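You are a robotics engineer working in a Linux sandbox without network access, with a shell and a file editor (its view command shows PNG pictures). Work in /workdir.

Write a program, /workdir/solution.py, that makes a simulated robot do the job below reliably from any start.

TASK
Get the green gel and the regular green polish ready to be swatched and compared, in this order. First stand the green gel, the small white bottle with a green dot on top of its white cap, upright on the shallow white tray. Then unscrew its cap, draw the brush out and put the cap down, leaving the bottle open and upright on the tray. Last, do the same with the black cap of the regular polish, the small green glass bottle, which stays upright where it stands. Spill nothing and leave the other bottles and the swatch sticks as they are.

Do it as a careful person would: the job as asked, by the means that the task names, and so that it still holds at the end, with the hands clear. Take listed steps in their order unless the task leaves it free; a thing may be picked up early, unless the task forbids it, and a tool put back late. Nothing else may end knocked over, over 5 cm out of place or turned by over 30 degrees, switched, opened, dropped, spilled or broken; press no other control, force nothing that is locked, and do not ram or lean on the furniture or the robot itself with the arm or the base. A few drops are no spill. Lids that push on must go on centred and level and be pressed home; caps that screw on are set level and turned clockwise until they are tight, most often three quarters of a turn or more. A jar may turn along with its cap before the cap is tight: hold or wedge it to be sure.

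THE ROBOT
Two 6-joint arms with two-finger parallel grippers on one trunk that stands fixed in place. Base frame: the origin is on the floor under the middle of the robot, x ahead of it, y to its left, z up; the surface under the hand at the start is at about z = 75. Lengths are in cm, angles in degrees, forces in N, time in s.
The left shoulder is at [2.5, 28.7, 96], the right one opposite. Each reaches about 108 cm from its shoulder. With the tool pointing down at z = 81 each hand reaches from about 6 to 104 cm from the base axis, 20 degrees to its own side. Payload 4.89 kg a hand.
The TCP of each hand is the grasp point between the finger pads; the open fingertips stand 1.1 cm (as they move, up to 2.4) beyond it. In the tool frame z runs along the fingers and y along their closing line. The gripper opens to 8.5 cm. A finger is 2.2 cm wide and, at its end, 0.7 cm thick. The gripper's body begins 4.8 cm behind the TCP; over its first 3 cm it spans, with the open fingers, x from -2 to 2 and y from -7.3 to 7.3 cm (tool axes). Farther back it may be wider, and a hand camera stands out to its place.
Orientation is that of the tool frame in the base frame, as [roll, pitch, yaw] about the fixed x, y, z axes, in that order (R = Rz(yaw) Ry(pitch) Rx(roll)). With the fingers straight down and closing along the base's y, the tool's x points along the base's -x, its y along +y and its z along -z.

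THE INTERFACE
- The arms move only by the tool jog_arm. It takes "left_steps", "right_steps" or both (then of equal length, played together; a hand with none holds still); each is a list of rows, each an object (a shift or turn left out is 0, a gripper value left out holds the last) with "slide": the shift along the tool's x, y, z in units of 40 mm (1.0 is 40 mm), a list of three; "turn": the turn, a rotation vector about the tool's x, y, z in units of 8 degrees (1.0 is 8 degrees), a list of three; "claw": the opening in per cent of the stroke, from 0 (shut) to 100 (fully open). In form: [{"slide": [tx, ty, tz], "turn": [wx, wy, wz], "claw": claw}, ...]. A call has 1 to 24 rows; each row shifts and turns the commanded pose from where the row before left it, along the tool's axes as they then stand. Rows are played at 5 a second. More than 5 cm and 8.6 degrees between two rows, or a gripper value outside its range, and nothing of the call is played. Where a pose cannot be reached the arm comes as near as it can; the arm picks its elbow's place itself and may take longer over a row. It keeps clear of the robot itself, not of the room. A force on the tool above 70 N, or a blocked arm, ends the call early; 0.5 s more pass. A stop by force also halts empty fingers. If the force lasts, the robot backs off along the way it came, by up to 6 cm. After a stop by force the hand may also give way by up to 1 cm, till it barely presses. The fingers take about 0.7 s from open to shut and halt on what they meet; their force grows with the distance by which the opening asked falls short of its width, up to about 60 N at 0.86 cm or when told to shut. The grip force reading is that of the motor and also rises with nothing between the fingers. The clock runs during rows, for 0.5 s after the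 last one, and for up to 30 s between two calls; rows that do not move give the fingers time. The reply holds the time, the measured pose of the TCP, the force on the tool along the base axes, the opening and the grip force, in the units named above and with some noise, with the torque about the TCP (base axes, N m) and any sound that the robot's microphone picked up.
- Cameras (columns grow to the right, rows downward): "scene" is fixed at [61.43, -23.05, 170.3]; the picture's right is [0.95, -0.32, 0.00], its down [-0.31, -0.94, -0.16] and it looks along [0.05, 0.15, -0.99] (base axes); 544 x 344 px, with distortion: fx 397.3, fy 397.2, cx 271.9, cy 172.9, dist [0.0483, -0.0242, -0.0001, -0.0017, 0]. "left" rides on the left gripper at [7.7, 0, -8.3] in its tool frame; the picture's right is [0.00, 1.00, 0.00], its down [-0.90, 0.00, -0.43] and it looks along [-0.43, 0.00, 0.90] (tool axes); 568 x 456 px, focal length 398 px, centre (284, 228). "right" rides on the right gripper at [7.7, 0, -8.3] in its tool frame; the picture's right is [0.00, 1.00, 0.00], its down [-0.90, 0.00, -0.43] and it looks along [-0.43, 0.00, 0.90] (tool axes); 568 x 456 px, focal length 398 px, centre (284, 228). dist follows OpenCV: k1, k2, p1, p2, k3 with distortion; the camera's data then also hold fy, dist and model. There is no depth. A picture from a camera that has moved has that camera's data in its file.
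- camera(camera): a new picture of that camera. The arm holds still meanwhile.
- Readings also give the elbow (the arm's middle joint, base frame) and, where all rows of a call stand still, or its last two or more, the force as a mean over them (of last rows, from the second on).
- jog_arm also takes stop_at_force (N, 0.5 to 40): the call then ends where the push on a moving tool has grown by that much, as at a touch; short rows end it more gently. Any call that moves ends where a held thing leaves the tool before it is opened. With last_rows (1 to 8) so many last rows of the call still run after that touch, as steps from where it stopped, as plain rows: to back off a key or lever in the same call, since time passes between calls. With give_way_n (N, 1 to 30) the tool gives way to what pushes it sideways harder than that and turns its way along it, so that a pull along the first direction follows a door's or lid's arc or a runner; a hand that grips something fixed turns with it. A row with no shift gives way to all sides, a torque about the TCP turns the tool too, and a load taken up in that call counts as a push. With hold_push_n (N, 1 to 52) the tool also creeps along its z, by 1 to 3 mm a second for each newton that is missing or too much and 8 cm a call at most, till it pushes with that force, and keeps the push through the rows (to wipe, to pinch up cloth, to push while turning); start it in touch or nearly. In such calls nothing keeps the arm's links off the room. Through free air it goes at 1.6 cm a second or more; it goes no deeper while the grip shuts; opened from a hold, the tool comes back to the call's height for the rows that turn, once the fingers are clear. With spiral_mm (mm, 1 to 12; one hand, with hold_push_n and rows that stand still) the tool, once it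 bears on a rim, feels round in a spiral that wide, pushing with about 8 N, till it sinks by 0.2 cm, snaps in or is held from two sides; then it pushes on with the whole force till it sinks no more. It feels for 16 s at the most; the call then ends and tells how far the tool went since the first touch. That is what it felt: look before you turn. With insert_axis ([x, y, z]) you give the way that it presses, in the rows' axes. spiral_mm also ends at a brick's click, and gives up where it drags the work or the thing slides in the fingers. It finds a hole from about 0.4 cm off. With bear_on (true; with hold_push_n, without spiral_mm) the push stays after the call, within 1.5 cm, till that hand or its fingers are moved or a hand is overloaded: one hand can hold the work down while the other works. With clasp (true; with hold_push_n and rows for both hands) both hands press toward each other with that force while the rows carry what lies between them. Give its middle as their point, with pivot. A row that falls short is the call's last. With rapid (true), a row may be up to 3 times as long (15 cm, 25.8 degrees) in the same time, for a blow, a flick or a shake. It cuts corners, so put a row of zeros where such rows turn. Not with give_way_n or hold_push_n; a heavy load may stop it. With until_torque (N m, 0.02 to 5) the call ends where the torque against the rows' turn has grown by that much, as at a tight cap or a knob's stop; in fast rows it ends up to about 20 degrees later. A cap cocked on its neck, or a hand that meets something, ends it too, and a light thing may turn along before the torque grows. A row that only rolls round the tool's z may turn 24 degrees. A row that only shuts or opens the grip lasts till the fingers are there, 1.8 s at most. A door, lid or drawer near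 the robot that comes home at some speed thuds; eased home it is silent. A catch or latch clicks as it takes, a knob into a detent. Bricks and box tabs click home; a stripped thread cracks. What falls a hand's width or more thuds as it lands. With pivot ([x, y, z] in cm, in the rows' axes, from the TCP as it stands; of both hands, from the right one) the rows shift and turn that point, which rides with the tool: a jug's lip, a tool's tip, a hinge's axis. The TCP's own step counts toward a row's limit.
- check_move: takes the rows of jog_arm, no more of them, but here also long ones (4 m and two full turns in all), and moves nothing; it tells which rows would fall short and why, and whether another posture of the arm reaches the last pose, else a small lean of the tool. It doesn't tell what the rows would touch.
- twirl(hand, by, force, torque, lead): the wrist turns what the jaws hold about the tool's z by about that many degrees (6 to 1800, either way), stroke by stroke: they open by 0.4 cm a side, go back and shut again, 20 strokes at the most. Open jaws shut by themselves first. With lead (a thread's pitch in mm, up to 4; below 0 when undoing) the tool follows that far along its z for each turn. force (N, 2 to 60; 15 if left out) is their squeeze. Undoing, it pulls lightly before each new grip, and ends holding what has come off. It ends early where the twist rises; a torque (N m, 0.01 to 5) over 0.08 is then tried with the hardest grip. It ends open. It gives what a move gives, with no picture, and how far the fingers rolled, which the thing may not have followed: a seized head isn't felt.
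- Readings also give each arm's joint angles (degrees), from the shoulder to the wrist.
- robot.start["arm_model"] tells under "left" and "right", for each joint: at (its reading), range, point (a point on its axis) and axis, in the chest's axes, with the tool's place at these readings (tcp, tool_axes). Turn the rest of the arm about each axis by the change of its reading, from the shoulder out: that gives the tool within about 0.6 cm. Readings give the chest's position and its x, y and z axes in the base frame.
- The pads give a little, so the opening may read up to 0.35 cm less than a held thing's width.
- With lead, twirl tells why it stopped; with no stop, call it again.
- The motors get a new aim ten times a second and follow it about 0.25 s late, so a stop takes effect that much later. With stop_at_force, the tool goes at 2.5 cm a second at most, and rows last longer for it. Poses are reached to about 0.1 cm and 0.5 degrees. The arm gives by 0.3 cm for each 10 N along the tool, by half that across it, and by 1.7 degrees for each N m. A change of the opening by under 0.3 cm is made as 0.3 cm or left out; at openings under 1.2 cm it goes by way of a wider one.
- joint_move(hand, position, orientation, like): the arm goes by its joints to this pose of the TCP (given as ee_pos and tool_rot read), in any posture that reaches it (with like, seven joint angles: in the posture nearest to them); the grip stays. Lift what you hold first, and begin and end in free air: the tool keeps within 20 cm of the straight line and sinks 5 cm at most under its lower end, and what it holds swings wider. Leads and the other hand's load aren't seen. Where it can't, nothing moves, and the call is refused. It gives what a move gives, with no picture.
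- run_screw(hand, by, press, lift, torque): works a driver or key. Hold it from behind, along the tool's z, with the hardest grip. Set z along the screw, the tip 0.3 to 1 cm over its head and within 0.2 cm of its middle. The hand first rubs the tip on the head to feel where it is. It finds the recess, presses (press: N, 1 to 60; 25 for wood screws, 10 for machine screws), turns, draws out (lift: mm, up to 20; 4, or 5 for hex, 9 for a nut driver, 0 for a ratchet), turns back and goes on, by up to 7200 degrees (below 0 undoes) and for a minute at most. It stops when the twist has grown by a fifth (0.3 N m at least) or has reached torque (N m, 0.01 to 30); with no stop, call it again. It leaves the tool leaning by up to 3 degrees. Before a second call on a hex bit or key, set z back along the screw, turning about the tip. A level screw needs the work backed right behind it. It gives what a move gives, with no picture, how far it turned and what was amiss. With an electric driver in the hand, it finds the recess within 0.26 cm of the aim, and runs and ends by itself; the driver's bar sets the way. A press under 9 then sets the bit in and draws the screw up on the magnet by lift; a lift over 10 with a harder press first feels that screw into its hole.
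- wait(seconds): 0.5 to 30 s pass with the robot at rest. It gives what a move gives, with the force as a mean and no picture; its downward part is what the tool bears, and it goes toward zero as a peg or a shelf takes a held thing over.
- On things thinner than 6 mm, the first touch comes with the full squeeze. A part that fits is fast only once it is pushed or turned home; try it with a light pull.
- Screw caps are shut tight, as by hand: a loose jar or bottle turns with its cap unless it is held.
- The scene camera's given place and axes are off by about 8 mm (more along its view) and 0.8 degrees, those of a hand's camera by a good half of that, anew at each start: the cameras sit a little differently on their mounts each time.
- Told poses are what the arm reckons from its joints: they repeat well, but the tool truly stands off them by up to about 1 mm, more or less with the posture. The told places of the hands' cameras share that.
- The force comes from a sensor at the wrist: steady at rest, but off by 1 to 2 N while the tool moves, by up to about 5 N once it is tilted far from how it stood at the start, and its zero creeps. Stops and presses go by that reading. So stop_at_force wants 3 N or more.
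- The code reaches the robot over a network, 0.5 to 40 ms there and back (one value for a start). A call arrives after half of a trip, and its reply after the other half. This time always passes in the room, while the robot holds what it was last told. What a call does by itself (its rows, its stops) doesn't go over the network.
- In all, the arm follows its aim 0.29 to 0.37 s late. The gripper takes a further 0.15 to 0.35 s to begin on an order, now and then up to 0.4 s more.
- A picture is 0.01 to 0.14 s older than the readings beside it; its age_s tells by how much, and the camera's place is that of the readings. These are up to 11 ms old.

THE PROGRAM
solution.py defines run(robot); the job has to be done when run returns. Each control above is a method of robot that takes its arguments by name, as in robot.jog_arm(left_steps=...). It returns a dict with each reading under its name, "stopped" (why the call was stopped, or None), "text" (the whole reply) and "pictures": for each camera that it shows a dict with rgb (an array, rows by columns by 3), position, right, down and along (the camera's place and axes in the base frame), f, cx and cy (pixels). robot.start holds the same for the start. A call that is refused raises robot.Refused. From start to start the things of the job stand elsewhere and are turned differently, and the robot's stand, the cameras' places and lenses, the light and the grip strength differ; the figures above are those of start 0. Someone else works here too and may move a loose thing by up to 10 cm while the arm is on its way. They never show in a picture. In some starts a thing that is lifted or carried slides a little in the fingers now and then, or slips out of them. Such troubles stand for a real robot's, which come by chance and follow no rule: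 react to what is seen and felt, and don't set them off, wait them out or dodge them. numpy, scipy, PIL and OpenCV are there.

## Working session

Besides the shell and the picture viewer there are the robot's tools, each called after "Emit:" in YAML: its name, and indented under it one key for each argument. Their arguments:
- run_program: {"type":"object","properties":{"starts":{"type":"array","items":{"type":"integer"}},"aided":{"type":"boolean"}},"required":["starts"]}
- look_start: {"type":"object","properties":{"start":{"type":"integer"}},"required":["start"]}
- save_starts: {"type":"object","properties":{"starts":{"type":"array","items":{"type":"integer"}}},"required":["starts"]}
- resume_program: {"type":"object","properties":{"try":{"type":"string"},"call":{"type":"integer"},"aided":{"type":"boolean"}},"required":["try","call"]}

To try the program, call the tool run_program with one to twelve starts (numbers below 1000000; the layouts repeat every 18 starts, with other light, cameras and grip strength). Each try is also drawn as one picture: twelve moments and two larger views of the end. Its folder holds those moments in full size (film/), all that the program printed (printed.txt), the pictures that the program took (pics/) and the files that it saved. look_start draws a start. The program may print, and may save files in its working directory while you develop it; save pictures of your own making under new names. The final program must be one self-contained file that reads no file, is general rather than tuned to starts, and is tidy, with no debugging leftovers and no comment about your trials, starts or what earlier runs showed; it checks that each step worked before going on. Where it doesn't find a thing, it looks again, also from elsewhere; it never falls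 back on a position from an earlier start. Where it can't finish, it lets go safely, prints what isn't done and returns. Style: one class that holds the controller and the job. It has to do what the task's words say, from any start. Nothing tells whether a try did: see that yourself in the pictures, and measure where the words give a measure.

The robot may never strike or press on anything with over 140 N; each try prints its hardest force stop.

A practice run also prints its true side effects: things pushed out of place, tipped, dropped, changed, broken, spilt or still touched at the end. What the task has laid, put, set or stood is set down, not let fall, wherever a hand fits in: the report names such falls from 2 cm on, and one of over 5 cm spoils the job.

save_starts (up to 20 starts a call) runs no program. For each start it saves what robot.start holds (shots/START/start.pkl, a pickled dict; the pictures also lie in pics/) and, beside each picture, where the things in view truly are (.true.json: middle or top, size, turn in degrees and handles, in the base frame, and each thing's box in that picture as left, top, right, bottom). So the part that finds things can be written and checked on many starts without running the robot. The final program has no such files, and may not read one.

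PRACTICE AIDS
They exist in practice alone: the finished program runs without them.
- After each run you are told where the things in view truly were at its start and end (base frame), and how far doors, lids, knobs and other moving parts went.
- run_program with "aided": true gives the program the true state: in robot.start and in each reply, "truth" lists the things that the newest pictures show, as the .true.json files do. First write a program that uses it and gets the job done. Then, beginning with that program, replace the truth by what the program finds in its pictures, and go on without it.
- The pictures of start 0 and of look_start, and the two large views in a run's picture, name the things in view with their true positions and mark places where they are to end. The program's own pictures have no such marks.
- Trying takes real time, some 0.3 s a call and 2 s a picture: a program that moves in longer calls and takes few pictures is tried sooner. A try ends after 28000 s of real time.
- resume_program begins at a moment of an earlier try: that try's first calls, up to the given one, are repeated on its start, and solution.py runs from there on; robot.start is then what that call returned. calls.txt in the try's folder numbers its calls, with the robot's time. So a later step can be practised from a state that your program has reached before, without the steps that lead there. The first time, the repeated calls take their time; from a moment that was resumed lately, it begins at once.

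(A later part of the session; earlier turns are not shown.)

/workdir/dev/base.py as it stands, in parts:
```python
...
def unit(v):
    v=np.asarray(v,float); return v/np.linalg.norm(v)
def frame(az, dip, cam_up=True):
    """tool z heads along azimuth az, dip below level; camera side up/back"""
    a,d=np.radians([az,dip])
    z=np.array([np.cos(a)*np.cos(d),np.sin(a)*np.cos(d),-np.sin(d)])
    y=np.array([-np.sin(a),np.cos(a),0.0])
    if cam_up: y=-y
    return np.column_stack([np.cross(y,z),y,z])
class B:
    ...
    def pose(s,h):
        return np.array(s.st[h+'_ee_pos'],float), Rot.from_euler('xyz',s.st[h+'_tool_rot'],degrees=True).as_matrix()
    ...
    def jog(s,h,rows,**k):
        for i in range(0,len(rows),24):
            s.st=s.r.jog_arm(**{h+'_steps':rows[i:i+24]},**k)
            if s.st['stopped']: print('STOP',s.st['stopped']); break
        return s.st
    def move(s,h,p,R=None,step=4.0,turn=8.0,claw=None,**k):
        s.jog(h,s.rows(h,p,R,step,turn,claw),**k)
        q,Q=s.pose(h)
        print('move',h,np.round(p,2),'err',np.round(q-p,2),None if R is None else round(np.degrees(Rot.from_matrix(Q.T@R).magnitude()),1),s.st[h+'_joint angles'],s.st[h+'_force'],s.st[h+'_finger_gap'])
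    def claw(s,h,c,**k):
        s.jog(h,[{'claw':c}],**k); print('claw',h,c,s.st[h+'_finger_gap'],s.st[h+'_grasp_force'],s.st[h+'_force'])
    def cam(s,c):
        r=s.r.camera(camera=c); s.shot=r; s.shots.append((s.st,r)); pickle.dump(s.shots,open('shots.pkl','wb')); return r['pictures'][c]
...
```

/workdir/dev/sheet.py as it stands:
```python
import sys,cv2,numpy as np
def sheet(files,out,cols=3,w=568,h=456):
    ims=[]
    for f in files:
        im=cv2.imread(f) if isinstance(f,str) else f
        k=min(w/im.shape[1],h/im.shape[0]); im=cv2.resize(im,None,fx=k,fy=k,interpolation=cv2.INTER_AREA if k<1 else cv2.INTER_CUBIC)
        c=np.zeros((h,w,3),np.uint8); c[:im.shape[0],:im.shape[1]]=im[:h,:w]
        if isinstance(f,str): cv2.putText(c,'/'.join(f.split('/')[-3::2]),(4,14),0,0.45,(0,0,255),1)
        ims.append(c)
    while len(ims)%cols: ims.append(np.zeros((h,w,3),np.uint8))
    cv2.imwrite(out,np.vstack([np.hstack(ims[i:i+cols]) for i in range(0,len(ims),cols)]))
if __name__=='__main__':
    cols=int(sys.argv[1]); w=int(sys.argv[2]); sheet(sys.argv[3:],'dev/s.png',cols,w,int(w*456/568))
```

View /workdir/dev/s.png

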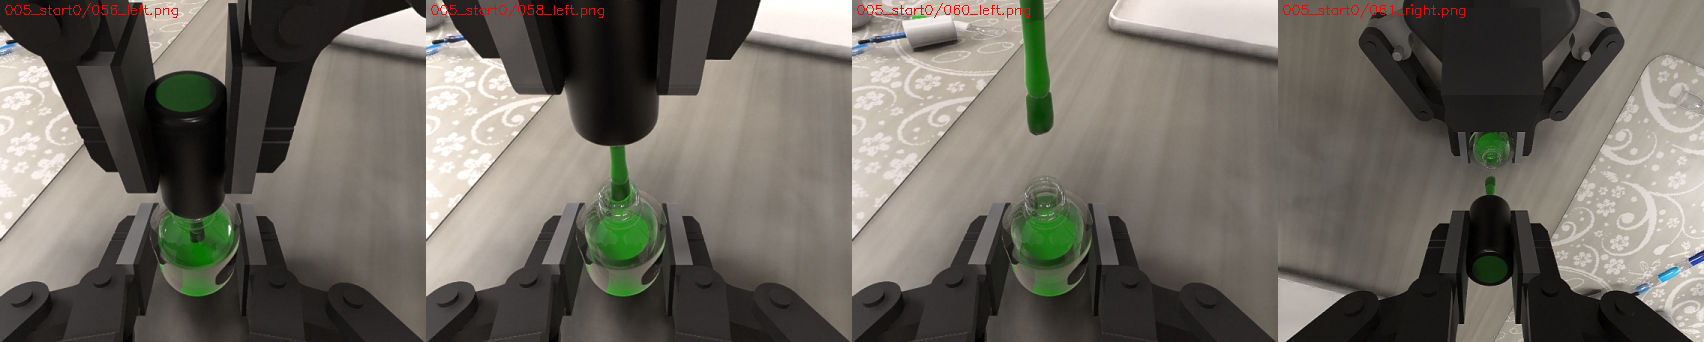

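```bash
cd /workdir; cat dev/base.py > solution.py; cat >> solution.py <<'E'
def show(b,tag):
    s=b.st
    caps=[(t['centre'],t.get('yaw'),t.get('tilt')) for t in s.get('truth',[]) if t['name']=='brush cap' and t['centre'][0]<80]
    print(tag,s['time'],s['stopped'],s['right_ee_pos'],'F',s['right_force'],s['right_finger_gap'],caps,[l for l in s['text'].split('\n') if not l.startswith(('left','right','chest','time'))])
def run(robot):
    b=B(robot)
    b.st=robot.wait(seconds=0.5)
    p,R=b.pose('right')
    b.move('right',p+[0,-10,0],R,step=2)
    R=frame(75,21)
    b.move('right',[66,-45,92],R,step=2)
    b.move('right',[66,-45,79],R,step=2)
    b.cam('right'); show(b,'low')
    b.move('right',[66,-45,77.9],R,step=0.3,stop_at_force=4); show(b,'down')
    b.cam('right')
    b.jog('right',[{'claw':28},{},{},{},{}]); show(b,'open a bit')
    b.cam('right')
    b.st=robot.wait(seconds=1); show(b,'w')
    b.jog('right',[{'claw':50},{},{},{},{}]); show(b,'open')
    b.move('right',[66,-47,86],R,step=2); show(b,'up')
    b.cam('right')
    b.st=robot.wait(seconds=5); show(b,'w')
    b.st=robot.wait(seconds=10); show(b,'w')
    b.cam('right')
    b.claw('left',70)
    p,R=b.pose('left')
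    b.move('left',p-8*unit([R[0,2],R[1,2],0])+[0,0,1],R,step=2)
    b.cam('left')
E
```

```text
(no output)
```

Emit:
resume_program:
  try: "runs/005_start0"
  call: 48
  aided: true

```text
start 0: the program ran to its end; ended at 115 s after 19 calls; force stops 0; side effects: none; picture: runs/006_start0/film.png
truly, at the start (base frame, cm): green gel bottle middle [98.1, -14.6, 77.7], turned -117.0 degrees; white swatch tray middle [64.6, -22.6, 75.6], turned 179.0 degrees; green polish bottle middle [71.0, 5.0, 77.6], turned -90.0 degrees; brush cap middle [71.0, 5.0, 79.2], turned -90.0 degrees; lint-free wipe middle [83.9, -44.1, 75.0], its own corners [[81.1, -40.6, 75.0], [80.5, -46.8, 75.1], [86.7, -47.6, 75.0], [87.3, -41.5, 75.1]], 100% lying open; lint-free wipe middle [85.6, -36.6, 75.0], its own corners [[82.2, -33.7, 75.0], [82.8, -39.9, 75.0], [89.0, -39.5, 75.0], [88.4, -33.3, 75.0]], 100% lying open; drill switch middle [83.5, -55.9, 77.3], slid to 0.0 (shut 0.0, open 0.7); nail drill middle [83.5, -57.0, 76.0], turned -90.0 degrees; purple swatch stick middle [87.6, -28.5, 75.3], turned -178.0 degrees; cleanser dispenser lid middle [98.2, -37.5, 85.0], turned to 0.0 degrees (shut 0.0, open 125.0); yellow swatch stick middle [89.5, 12.6, 75.3], turned 179.0 degrees; orange swatch stick middle [88.2, -25.3, 75.3], turned 178.0 degrees
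truly, at the end (base frame, cm): green gel bottle middle [98.1, -14.6, 77.7], turned -117.0 degrees; white swatch tray middle [64.6, -22.6, 75.6], turned 179.0 degrees; green polish bottle middle [71.1, 5.0, 77.6], turned -90.0 degrees; brush cap middle [66.5, -41.7, 75.9], turned -16.0 degrees; yellow swatch stick middle [89.5, 12.6, 75.3], turned 179.0 degrees; lint-free wipe middle [83.9, -44.1, 75.0], its own corners [[81.1, -40.6, 75.0], [80.5, -46.8, 75.1], [86.7, -47.6, 75.0], [87.3, -41.5, 75.1]], 100% lying open; nail drill middle [83.5, -57.0, 76.0], turned -90.0 degrees; lint-free wipe middle [85.6, -36.6, 75.0], its own corners [[82.2, -33.7, 75.0], [82.8, -39.9, 75.0], [89.0, -39.5, 75.0], [88.4, -33.3, 75.0]], 100% lying open; glass brush dish middle [90.5, -51.5, 76.8], turned -90.0 degrees; brush cap middle [87.8, -7.4, 76.0], turned -47.0 degrees; blue swatch stick middle [93.6, -0.8, 75.3], turned -119.0 degrees; purple swatch stick middle [87.6, -28.5, 75.3], turned -178.0 degrees; green swatch stick middle [88.1, -11.3, 75.3], turned -177.0 degrees; orange swatch stick middle [88.2, -25.3, 75.3], turned 178.0 degrees; remover dispenser lid middle [99.2, -47.5, 85.0], turned to 0.0 degrees (shut 0.0, open 125.0); nail art brush middle [94.6, -60.3, 75.4], turned -87.0 degrees
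truly, parts that move: drill switch slides from 0 (shut) to 7 (open) mm: 0 at the start, 0 to 0 on the way, 0 at the end; cleanser dispenser lid turns from 0 (shut) to 125 (open) degrees: 0 at the start, 0 to 0 on the way, 0 at the end; remover dispenser lid turns from 0 (shut) to 125 (open) degrees: 0 at the start, 0 to 0 on the way, 0 at the end
move right [71.01 -5.02 89.79] err [-0.02  0.    0.03] 0.4 [19.4, 39.9, 0.0, 71.8, 111.5, 90.2, 89.4] [-0.1, 0.4, -0.4] 1.84
move right [ 66 -45  92] err [-0.06  0.   -0.07] 0.2 [-37.7, 29.5, 0.0, 100.7, 85.3, 30.5, 40.8] [-0.2, 1.6, -0.1] 1.84
move right [ 66 -45  79] err [ 0.    0.07 -0.03] 0.1 [-37.6, 42.8, 0.0, 103.1, 101.1, 30.4, 41.0] [0.1, 1.1, -0.4] 1.84
low 86.8 None [66.0, -44.93, 78.97] F [0.1, 1.1, -0.4] 1.84 [([66.8, -41.8, 77.8], -5.0, 69)] []
move right [ 66.  -45.   77.9] err [0.01 0.01 0.07] 0.4 [-37.7, 44.2, 0.0, 102.7, 101.3, 30.2, 40.2] [0.2, 0.9, 0.2] 1.84
down 88.4 None [66.01, -44.99, 77.97] F [0.2, 0.9, 0.2] 1.84 [([66.9, -41.9, 76.8], -6.0, 70)] []
open a bit 90.4 None [66.01, -44.99, 77.97] F [0.2, 1.1, 0.2] 2.35 [([66.6, -41.7, 75.9], -16.0, 91)] []
w 92.0 None [66.01, -44.99, 77.97] F [0.1, 0.9, 0.0] 2.35 [([66.6, -41.7, 75.9], -16.0, 91)] []
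open 94.1 None [66.01, -44.99, 77.98] F [0.3, 0.9, -0.1] 4.28 [([66.5, -41.7, 75.9], -16.0, 91)] []
move right [ 66 -47  86] err [-0.04  0.02 -0.06] 0.4 [-39.1, 36.1, 0.0, 100.2, 89.6, 31.9, 38.6] [0.0, 0.9, -0.7] 4.28
up 95.8 None [65.96, -46.98, 85.94] F [0.0, 0.9, -0.7] 4.28 [([66.5, -41.7, 75.9], -16.0, 91)] []
w 101.4 None [65.96, -46.99, 85.93] F [0.3, 0.8, -0.7] 4.28 [([66.5, -41.7, 75.9], -16.0, 91)] []
w 111.9 None [65.96, -46.99, 85.93] F [0.1, 0.7, -0.6] 4.28 [([66.5, -41.7, 75.9], -16.0, 91)] []
claw left 70 5.98 0.1 [-1.5, -2.2, -1.5]
move left [67.97 13.48 78.48] err [0.   0.03 0.05] 0.1 [-5.7, 52.0, 0.0, 111.6, 190.5, 29.3, 120.2] [-1.5, -2.7, -1.9] 5.98
```

```bash
cd /workdir; d=$(ls -d runs/* | tail -1); python3 dev/sheet.py 3 426 $(ls $d/pics/*.png | tail -6)
```

```text
(no output)
```

View /workdir/dev/s.png

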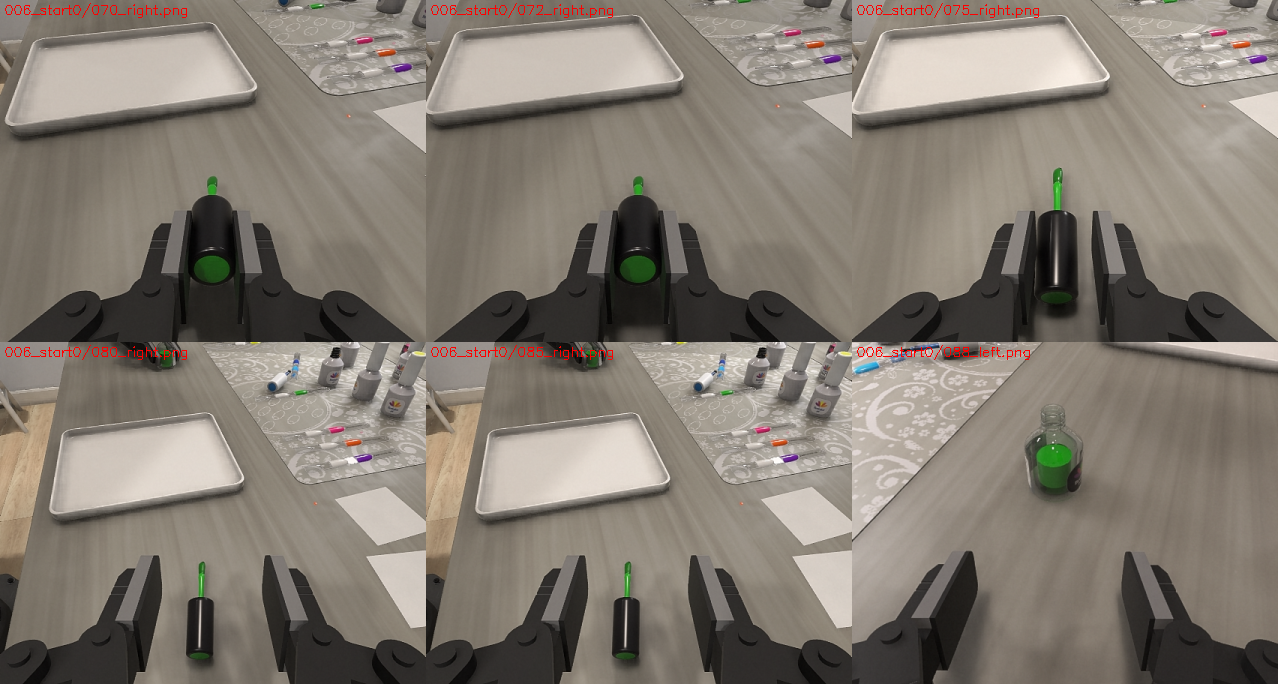

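```bash
cd /workdir
cat dev/base.py > solution.py; cat >> solution.py <<'E'
def run(robot):
    b=B(robot)
    for h,s in (('left',1),('right',-1)):
        b.move(h,[52,32*s,112],frame(0,102,False),claw=100)
    b.cam('left'); b.cam('right')
    b.move('right',[70,-12,105],frame(0,85,False))
    b.cam('right')
    b.move('right',[52,-32,112],frame(0,90,False))
    b.move('left',[70,12,105],frame(0,90,False))
    b.cam('left')
    b.move('left',[65,20,105],frame(0,30,False))
    b.cam('left')
E
```

```text
(no output)
```

Emit:
run_program:
  starts: [10,11,14,16]

```text
start 10: the program ran to its end; ended at 12 s after 11 calls; force stops 0; side effects: none; picture: runs/007_start10/film.png
truly, at the start (base frame, cm): green gel bottle middle [88.1, -4.6, 77.7], turned -117.0 degrees; white swatch tray middle [53.6, 0.9, 75.6], turned -10.0 degrees; green polish bottle middle [61.0, 15.0, 77.6], turned -90.0 degrees; brush cap middle [61.0, 15.0, 79.2], turned -90.0 degrees; yellow swatch stick middle [79.5, 22.6, 75.3], turned 179.0 degrees; ninety-nine second button middle [87.5, 35.9, 84.3], slid to -0.0 (shut 0.0, open 0.2); lint-free wipe middle [75.6, -26.6, 75.0], its own corners [[72.2, -23.7, 75.0], [72.8, -29.9, 75.0], [79.0, -29.5, 75.0], [78.4, -23.3, 75.0]], 100% lying open; sixty second button middle [87.5, 39.5, 84.3], slid to -0.0 (shut 0.0, open 0.2); purple swatch stick middle [77.6, -18.5, 75.3], turned -178.0 degrees; lint-free wipe middle [73.9, -34.1, 75.0], its own corners [[71.1, -30.6, 75.0], [70.5, -36.8, 75.1], [76.7, -37.6, 75.0], [77.3, -31.4, 75.1]], 100% lying open; orange swatch stick middle [78.2, -15.3, 75.3], turned 178.0 degrees; thirty second button middle [87.5, 43.1, 84.3], slid to -0.0 (shut 0.0, open 0.2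); pink swatch stick middle [77.8, -12.2, 75.3], turned -179.0 degrees; cleanser dispenser lid middle [88.2, -27.5, 85.0], turned to 0.0 degrees (shut 0.0, open 125.0); brush cap middle [77.8, 2.6, 76.0], turned -47.0 degrees; drill switch middle [73.5, -45.9, 77.3], slid to 0.0 (shut 0.0, open 0.7)
truly, at the end (base frame, cm): green gel bottle middle [88.1, -4.6, 77.7], turned -117.0 degrees; white swatch tray middle [53.6, 0.9, 75.6], turned -10.0 degrees; green polish bottle middle [61.0, 15.0, 77.6], turned -90.0 degrees; brush cap middle [61.0, 15.0, 79.2], turned -90.0 degrees; yellow swatch stick middle [79.5, 22.6, 75.3], turned 179.0 degrees; ninety-nine second button middle [87.5, 35.9, 84.3], slid to -0.0 (shut 0.0, open 0.2); sixty second button middle [87.5, 39.5, 84.3], slid to -0.0 (shut 0.0, open 0.2); brush cap middle [77.8, 2.6, 76.0], turned -47.0 degrees; blue swatch stick middle [83.6, 9.2, 75.3], turned -119.0 degrees; thirty second button middle [87.5, 43.1, 84.3], slid to -0.0 (shut 0.0, open 0.2); brush cap middle [92.5, 7.5, 79.3], turned -102.0 degrees; green swatch stick middle [78.1, -1.3, 75.3], turned -177.0 degrees; brush cap middle [96.5, 20.5, 79.3], turned -102.0 degrees; blue gel bottle middle [85.4, 1.1, 77.7], turned -4.0 degrees; flowered work mat middle [85.8, 2.0, 75.1], turned -90.0 degrees; brush cap middle [97.8, 14.0, 79.3], turned -100.0 degrees
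truly, parts that move: ninety-nine second button slides from 0 (shut) to 2 (open) mm: -0 at the start, -0 to -0 on the way, -0 at the end; sixty second button slides from 0 (shut) to 2 (open) mm: -0 at the start, -0 to -0 on the way, -0 at the end; thirty second button slides from 0 (shut) to 2 (open) mm: -0 at the start, -0 to -0 on the way, -0 at the end; cleanser dispenser lid turns from 0 (shut) to 125 (open) degrees: 0 at the start, 0 to 0 on the way, 0 at the end; drill switch slides from 0 (shut) to 7 (open) mm: 0 at the start, 0 to 0 on the way, 0 at the end
move left [ 52  32 112] err [-0.09  0.04 -0.07] 0.4 [-4.0, 1.4, 0.0, 89.8, 79.5, 90.6, -3.9] [0.3, -0.4, 0.1] 8.53
move right [ 52 -32 112] err [-0.04 -0.05 -0.04] 0.1 [-3.9, 1.7, 0.0, 89.4, 79.1, 90.7, -3.8] [-0.8, 1.2, -0.4] 8.53
move right [ 70 -12 105] err [0.02 0.06 0.05] 0.4 [14.7, 26.5, 0.0, 71.9, 102.8, 91.4, 14.8] [-0.6, 0.0, -1.1] 8.53
move right [ 52 -32 112] err [-0.02 -0.11 -0.18] 0.7 [-4.5, -5.9, 0.0, 99.4, 94.2, 89.8, -4.5] [-0.6, 1.4, -0.9] 8.53
move left [ 70  12 105] err [ 0.04  0.05 -0.05] 0.5 [14.2, 29.1, 0.0, 66.6, 95.2, 90.1, 14.2] [0.3, -0.1, 0.3] 8.53
move left [ 65  20 105] err [-0.02  0.07 -0.01] 0.2 [12.2, 13.8, 0.0, 123.6, 197.0, 100.5, 6.2] [0.8, 1.1, 1.3] 8.53

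start 11: the program ran to its end; ended at 13 s after 11 calls; force stops 0; side effects: none; picture: runs/007_start11/film.png
truly, at the start (base frame, cm): green gel bottle middle [88.1, -9.6, 77.7], turned -117.0 degrees; white swatch tray middle [52.5, -5.0, 75.6], turned 25.0 degrees; green polish bottle middle [61.0, 10.0, 77.6], turned -90.0 degrees; brush cap middle [61.0, 10.0, 79.2], turned -90.0 degrees; ninety-nine second button middle [87.5, 30.9, 84.3], slid to -0.0 (shut 0.0, open 0.2); sixty second button middle [87.5, 34.5, 84.3], slid to -0.0 (shut 0.0, open 0.2); thirty second button middle [87.5, 38.1, 84.3], slid to -0.0 (shut 0.0, open 0.2); yellow swatch stick middle [79.5, 17.6, 75.3], turned 179.0 degrees; gel curing lamp middle [93.0, 34.5, 79.6], turned -90.0 degrees; curing lamp tray middle [90.7, 34.5, 76.2], slid to 0.0 (shut 0.0, open 12.5); brush cap middle [96.5, 15.5, 79.3], turned -102.0 degrees; blue swatch stick middle [83.6, 4.2, 75.3], turned -119.0 degrees; purple swatch stick middle [77.6, -23.5, 75.3], turned -178.0 degrees; lint-free wipe middle [75.6, -31.6, 75.0], its own corners [[72.2, -28.7, 75.0], [72.8, -34.9, 75.0], [79.0, -34.5, 75.0], [78.4, -28.3, 75.0]], 100% lying open; orange swatch stick middle [78.2, -20.3, 75.3], turned 178.0 degrees; pink swatch stick middle [77.8, -17.2, 75.3], turned -179.0 degrees
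truly, at the end (base frame, cm): green gel bottle middle [88.1, -9.6, 77.7], turned -117.0 degrees; white swatch tray middle [52.5, -5.0, 75.6], turned 25.0 degrees; green polish bottle middle [61.0, 10.0, 77.6], turned -90.0 degrees; brush cap middle [61.0, 10.0, 79.2], turned -90.0 degrees; ninety-nine second button middle [87.5, 30.9, 84.3], slid to -0.0 (shut 0.0, open 0.2); yellow swatch stick middle [79.5, 17.6, 75.3], turned 179.0 degrees; sixty second button middle [87.5, 34.5, 84.3], slid to -0.0 (shut 0.0, open 0.2); thirty second button middle [87.5, 38.1, 84.3], slid to -0.0 (shut 0.0, open 0.2); blue swatch stick middle [83.6, 4.2, 75.3], turned -119.0 degrees; brush cap middle [77.8, -2.4, 76.0], turned -47.0 degrees; brush cap middle [96.5, 15.5, 79.3], turned -102.0 degrees; brush cap middle [92.5, 2.5, 79.3], turned -102.0 degrees; gel curing lamp middle [93.0, 34.5, 79.6], turned -90.0 degrees; curing lamp tray middle [90.7, 34.5, 76.2], slid to 0.0 (shut 0.0, open 12.5); green swatch stick middle [78.1, -6.3, 75.3], turned -177.0 degrees; brush cap middle [97.8, 9.0, 79.3], turned -100.0 degrees
truly, parts that move: ninety-nine second button slides from 0 (shut) to 2 (open) mm: -0 at the start, -0 to -0 on the way, -0 at the end; sixty second button slides from 0 (shut) to 2 (open) mm: -0 at the start, -0 to -0 on the way, -0 at the end; thirty second button slides from 0 (shut) to 2 (open) mm: -0 at the start, -0 to -0 on the way, -0 at the end; curing lamp tray slides from 0 (shut) to 125 (open) mm: 0 at the start, 0 to 0 on the way, 0 at the end; cleanser dispenser lid turns from 0 (shut) to 125 (open) degrees: 0 at the start, 0 to 0 on the way, 0 at the end; drill switch slides from 0 (shut) to 7 (open) mm: 0 at the start, 0 to 0 on the way,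 0 at the end
move left [ 52  32 112] err [0.01 0.03 0.03] 0.1 [-3.9, 1.7, 0.0, 89.4, 79.2, 90.8, -3.8] [0.3, -0.2, 0.1] 8.52
move right [ 52 -32 112] err [ 0.02  0.   -0.08] 0.2 [-3.9, 1.6, 0.0, 89.6, 79.4, 90.7, -3.8] [-0.1, 0.2, -0.2] 8.52
move right [ 70 -12 105] err [-0.05  0.07 -0.02] 0.4 [14.7, 26.4, 0.0, 72.0, 102.8, 91.3, 14.7] [-0.5, -0.6, 0.9] 8.52
move right [ 52 -32 112] err [-0.03 -0.1  -0.13] 0.4 [-4.5, -5.7, 0.0, 99.0, 93.6, 89.7, -4.6] [0.1, -0.3, -0.3] 8.52
move left [ 70  12 105] err [-0.03  0.08 -0.05] 0.2 [14.0, 28.6, 0.0, 67.5, 96.1, 89.8, 14.0] [-0.1, 0.1, 0.2] 8.52
move left [ 65  20 105] err [-0.03  0.04  0.07] 0.2 [12.3, 13.7, 0.0, 123.4, 196.5, 100.7, 6.0] [0.9, -1.7, 2.4] 8.52

start 14: the program ran to its end; ended at 11 s after 11 calls; force stops 0; side effects: none; picture: runs/007_start14/film.png
truly, at the start (base frame, cm): green gel bottle middle [98.1, -14.6, 77.7], turned -117.0 degrees; white swatch tray middle [64.5, -11.2, 75.6], turned 144.0 degrees; green polish bottle middle [71.0, 5.0, 77.6], turned -90.0 degrees; brush cap middle [71.0, 5.0, 79.2], turned -90.0 degrees; lint-free wipe middle [85.6, -36.6, 75.0], its own corners [[82.2, -33.7, 75.0], [82.8, -39.8, 75.0], [89.0, -39.5, 75.0], [88.4, -33.3, 75.0]], 100% lying open; lint-free wipe middle [83.9, -44.1, 75.0], its own corners [[81.1, -40.6, 75.0], [80.5, -46.8, 75.1], [86.7, -47.6, 75.0], [87.3, -41.4, 75.1]], 100% lying open; purple swatch stick middle [87.6, -28.5, 75.3], turned -178.0 degrees; cleanser dispenser lid middle [98.2, -37.5, 85.0], turned to 0.0 degrees (shut 0.0, open 125.0); orange swatch stick middle [88.2, -25.3, 75.3], turned 178.0 degrees; drill switch middle [83.5, -55.9, 77.3], slid to 0.0 (shut 0.0, open 0.7); pink swatch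 stick middle [87.8, -22.2, 75.3], turned -179.0 degrees
truly, at the end (base frame, cm): green gel bottle middle [98.1, -14.6, 77.7], turned -117.0 degrees; white swatch tray middle [64.5, -11.2, 75.6], turned 144.0 degrees; green polish bottle middle [71.0, 5.0, 77.6], turned -90.0 degrees; brush cap middle [71.0, 5.0, 79.2], turned -90.0 degrees; yellow swatch stick middle [89.5, 12.6, 75.3], turned 179.0 degrees; ninety-nine second button middle [97.5, 25.9, 84.3], slid to -0.0 (shut 0.0, open 0.2); sixty second button middle [97.5, 29.5, 84.3], slid to -0.0 (shut 0.0, open 0.2); thirty second button middle [97.5, 33.1, 84.3], slid to -0.0 (shut 0.0, open 0.2)
truly, parts that move: cleanser dispenser lid turns from 0 (shut) to 125 (open) degrees: 0 at the start, 0 to 0 on the way, 0 at the end; drill switch slides from 0 (shut) to 7 (open) mm: 0 at the start, 0 to 0 on the way, 0 at the end; ninety-nine second button slides from 0 (shut) to 2 (open) mm: -0 at the start, -0 to -0 on the way, -0 at the end; sixty second button slides from 0 (shut) to 2 (open) mm: -0 at the start, -0 to -0 on the way, -0 at the end; thirty second button slides from 0 (shut) to 2 (open) mm: -0 at the start, -0 to -0 on the way, -0 at the end
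move left [ 52  32 112] err [-0.04  0.    0.05] 0.2 [-4.0, 1.6, 0.0, 89.4, 79.1, 90.6, -3.9] [-0.1, 0.2, -0.2] 8.53
move right [ 52 -32 112] err [-0.04 -0.05  0.05] 0.3 [-3.9, 1.5, 0.0, 89.6, 79.4, 90.8, -3.7] [1.0, -0.8, 0.6] 8.53
move right [ 70 -12 105] err [-0.04  0.14 -0.08] 0.4 [14.7, 26.4, 0.0, 72.1, 103.0, 91.1, 14.8] [-0.4, 0.0, -0.3] 8.53
move right [ 52 -32 112] err [ 0.04 -0.05 -0.08] 0.2 [-4.4, -5.5, 0.0, 98.7, 93.4, 89.9, -4.5] [0.6, 0.4, -0.2] 8.53
move left [ 70  12 105] err [ 0.01 -0.04 -0.06] 0.5 [14.3, 29.0, 0.0, 66.8, 95.4, 90.3, 14.4] [-0.6, 0.2, 0.7] 8.53
move left [ 65  20 105] err [-0.02  0.1  -0.06] 0.7 [11.9, 13.9, 0.0, 123.8, 197.6, 99.8, 6.1] [-1.3, 1.8, 0.7] 8.53

start 16: the program ran to its end; ended at 12 s after 11 calls; force stops 0; side effects: none; picture: runs/007_start16/film.png
truly, at the start (base frame, cm): green gel bottle middle [93.1, -4.6, 77.7], turned -117.0 degrees; white swatch tray middle [59.8, -17.6, 75.6], turned -57.0 degrees; green polish bottle middle [66.0, 15.0, 77.6], turned -90.0 degrees; brush cap middle [66.0, 15.0, 79.2], turned -90.0 degrees; ninety-nine second button middle [92.5, 35.9, 84.3], slid to -0.0 (shut 0.0, open 0.2); yellow swatch stick middle [84.5, 22.6, 75.3], turned 179.0 degrees; sixty second button middle [92.5, 39.5, 84.3], slid to -0.0 (shut 0.0, open 0.2); thirty second button middle [92.5, 43.1, 84.3], slid to -0.0 (shut 0.0, open 0.2); lint-free wipe middle [78.9, -34.1, 75.0], its own corners [[76.1, -30.6, 75.0], [75.5, -36.8, 75.1], [81.7, -37.6, 75.0], [82.3, -31.4, 75.1]], 100% lying open; lint-free wipe middle [80.6, -26.6, 75.0], its own corners [[77.2, -23.7, 75.0], [77.8, -29.8, 75.0], [84.0, -29.5, 75.0], [83.4, -23.3, 75.0]], 100% lying open; drill switch middle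 [78.5, -45.9, 77.3], slid to 0.0 (shut 0.0, open 0.7); nail drill middle [78.5, -47.0, 76.0], turned -90.0 degrees; purple swatch stick middle [82.6, -18.5, 75.3], turned -178.0 degrees; orange swatch stick middle [83.2, -15.3, 75.3], turned 178.0 degrees; gel curing lamp middle [98.0, 39.5, 79.6], turned -90.0 degrees; curing lamp tray middle [95.7, 39.5, 76.2], slid to 0.0 (shut 0.0, open 12.5)
truly, at the end (base frame, cm): green gel bottle middle [93.1, -4.6, 77.7], turned -117.0 degrees; white swatch tray middle [59.8, -17.6, 75.6], turned -57.0 degrees; green polish bottle middle [66.0, 15.0, 77.6], turned -90.0 degrees; brush cap middle [66.0, 15.0, 79.2], turned -90.0 degrees; yellow swatch stick middle [84.5, 22.6, 75.3], turned 179.0 degrees; ninety-nine second button middle [92.5, 35.9, 84.3], slid to -0.0 (shut 0.0, open 0.2); brush cap middle [82.8, 2.6, 76.0], turned -47.0 degrees; blue swatch stick middle [88.6, 9.2, 75.3], turned -119.0 degrees; sixty second button middle [92.5, 39.5, 84.3], slid to -0.0 (shut 0.0, open 0.2); green swatch stick middle [83.1, -1.3, 75.3], turned -177.0 degrees; thirty second button middle [92.5, 43.1, 84.3], slid to -0.0 (shut 0.0, open 0.2); brush cap middle [97.5, 7.6, 79.3], turned -102.0 degrees; blue gel bottle middle [90.4, 1.1, 77.7], turned -4.0 degrees; flowered work mat middle [90.8, 2.0, 75.1], turned -90.0 degrees; brush cap middle [101.5, 20.5, 79.3], turned -102.0 degrees; brush cap middle [93.1, -4.6, 79.3], turned -117.0 degrees
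truly, parts that move: ninety-nine second button slides from 0 (shut) to 2 (open) mm: -0 at the start, -0 to -0 on the way, -0 at the end; sixty second button slides from 0 (shut) to 2 (open) mm: -0 at the start, -0 to -0 on the way, -0 at the end; thirty second button slides from 0 (shut) to 2 (open) mm: -0 at the start, -0 to -0 on the way, -0 at the end; drill switch slides from 0 (shut) to 7 (open) mm: 0 at the start, 0 to 0 on the way, 0 at the end; curing lamp tray slides from 0 (shut) to 125 (open) mm: 0 at the start, 0 to 0 on the way, 0 at the end; cleanser dispenser lid turns from 0 (shut) to 125 (open) degrees: 0 at the start, 0 to 0 on the way, 0 at the end
move left [ 52  32 112] err [-0.03  0.01  0.01] 0.2 [-3.8, 1.6, 0.0, 89.6, 79.3, 90.8, -3.8] [0.9, -0.3, 0.4] 8.52
move right [ 52 -32 112] err [-0.06 -0.01 -0.05] 0.4 [-4.0, 1.4, 0.0, 89.7, 79.4, 90.6, -4.0] [0.0, -0.2, -0.5] 8.52
move right [ 70 -12 105] err [ 0.01  0.03 -0.14] 0.7 [14.7, 26.6, 0.0, 71.8, 102.5, 91.5, 14.7] [0.0, -0.1, -0.4] 8.52
move right [ 52 -32 112] err [-0.05 -0.17 -0.19] 0.5 [-4.6, -5.9, 0.0, 99.3, 93.9, 89.8, -4.6] [0.1, 0.0, -0.2] 8.52
move left [ 70  12 105] err [-0.04 -0.08 -0.05] 0.2 [14.2, 28.8, 0.0, 67.1, 95.7, 90.0, 14.2] [0.2, 0.1, 0.1] 8.52
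move left [ 65  20 105] err [-0.01  0.03  0.  ] 0.3 [12.3, 13.9, 0.0, 123.5, 196.9, 100.7, 6.5] [-2.8, 1.1, -2.3] 8.52
```

Emit:
save_starts:
  starts: [18,19,20,21,22,23,24,25,26,27,28,29,30,31,32,33,34,35,36,37]

```text
shots/18: start.pkl, pics/000_scene.true.json, pics/000_right.true.json, pics/000_left.true.json
shots/19: start.pkl, pics/000_scene.true.json, pics/000_right.true.json, pics/000_left.true.json
shots/20: start.pkl, pics/000_scene.true.json, pics/000_right.true.json, pics/000_left.true.json
shots/21: start.pkl, pics/000_scene.true.json, pics/000_right.true.json, pics/000_left.true.json
shots/22: start.pkl, pics/000_scene.true.json, pics/000_right.true.json, pics/000_left.true.json
shots/23: start.pkl, pics/000_scene.true.json, pics/000_right.true.json, pics/000_left.true.json
shots/24: start.pkl, pics/000_scene.true.json, pics/000_right.true.json, pics/000_left.true.json
shots/25: start.pkl, pics/000_scene.true.json, pics/000_right.true.json, pics/000_left.true.json
shots/26: start.pkl, pics/000_scene.true.json, pics/000_right.true.json, pics/000_left.true.json
shots/27: start.pkl, pics/000_scene.true.json, pics/000_right.true.json, pics/000_left.true.json
shots/28: start.pkl, pics/000_scene.true.json, pics/000_right.true.json, pics/000_left.true.json
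shots/29: start.pkl, pics/000_scene.true.json, pics/000_right.true.json, pics/000_left.true.json
shots/30: start.pkl, pics/000_scene.true.json, pics/000_right.true.json, pics/000_left.true.json
shots/31: start.pkl, pics/000_scene.true.json, pics/000_right.true.json, pics/000_left.true.json
shots/32: start.pkl, pics/000_scene.true.json, pics/000_right.true.json, pics/000_left.true.json
shots/33: start.pkl, pics/000_scene.true.json, pics/000_right.true.json, pics/000_left.true.json
shots/34: start.pkl, pics/000_scene.true.json, pics/000_right.true.json, pics/000_left.true.json
shots/35: start.pkl, pics/000_scene.true.json, pics/000_right.true.json, pics/000_left.true.json
shots/36: start.pkl, pics/000_scene.true.json, pics/000_right.true.json, pics/000_left.true.json
shots/37: start.pkl, pics/000_scene.true.json, pics/000_right.true.json, pics/000_left.true.json
```

```bash
cd /workdir; python3 dev/sheet.py 5 340 $(for d in $(ls -d runs/* | tail -4); do ls $d/pics/*.png | grep -v /000_; done)
```

```text
(no output)
```

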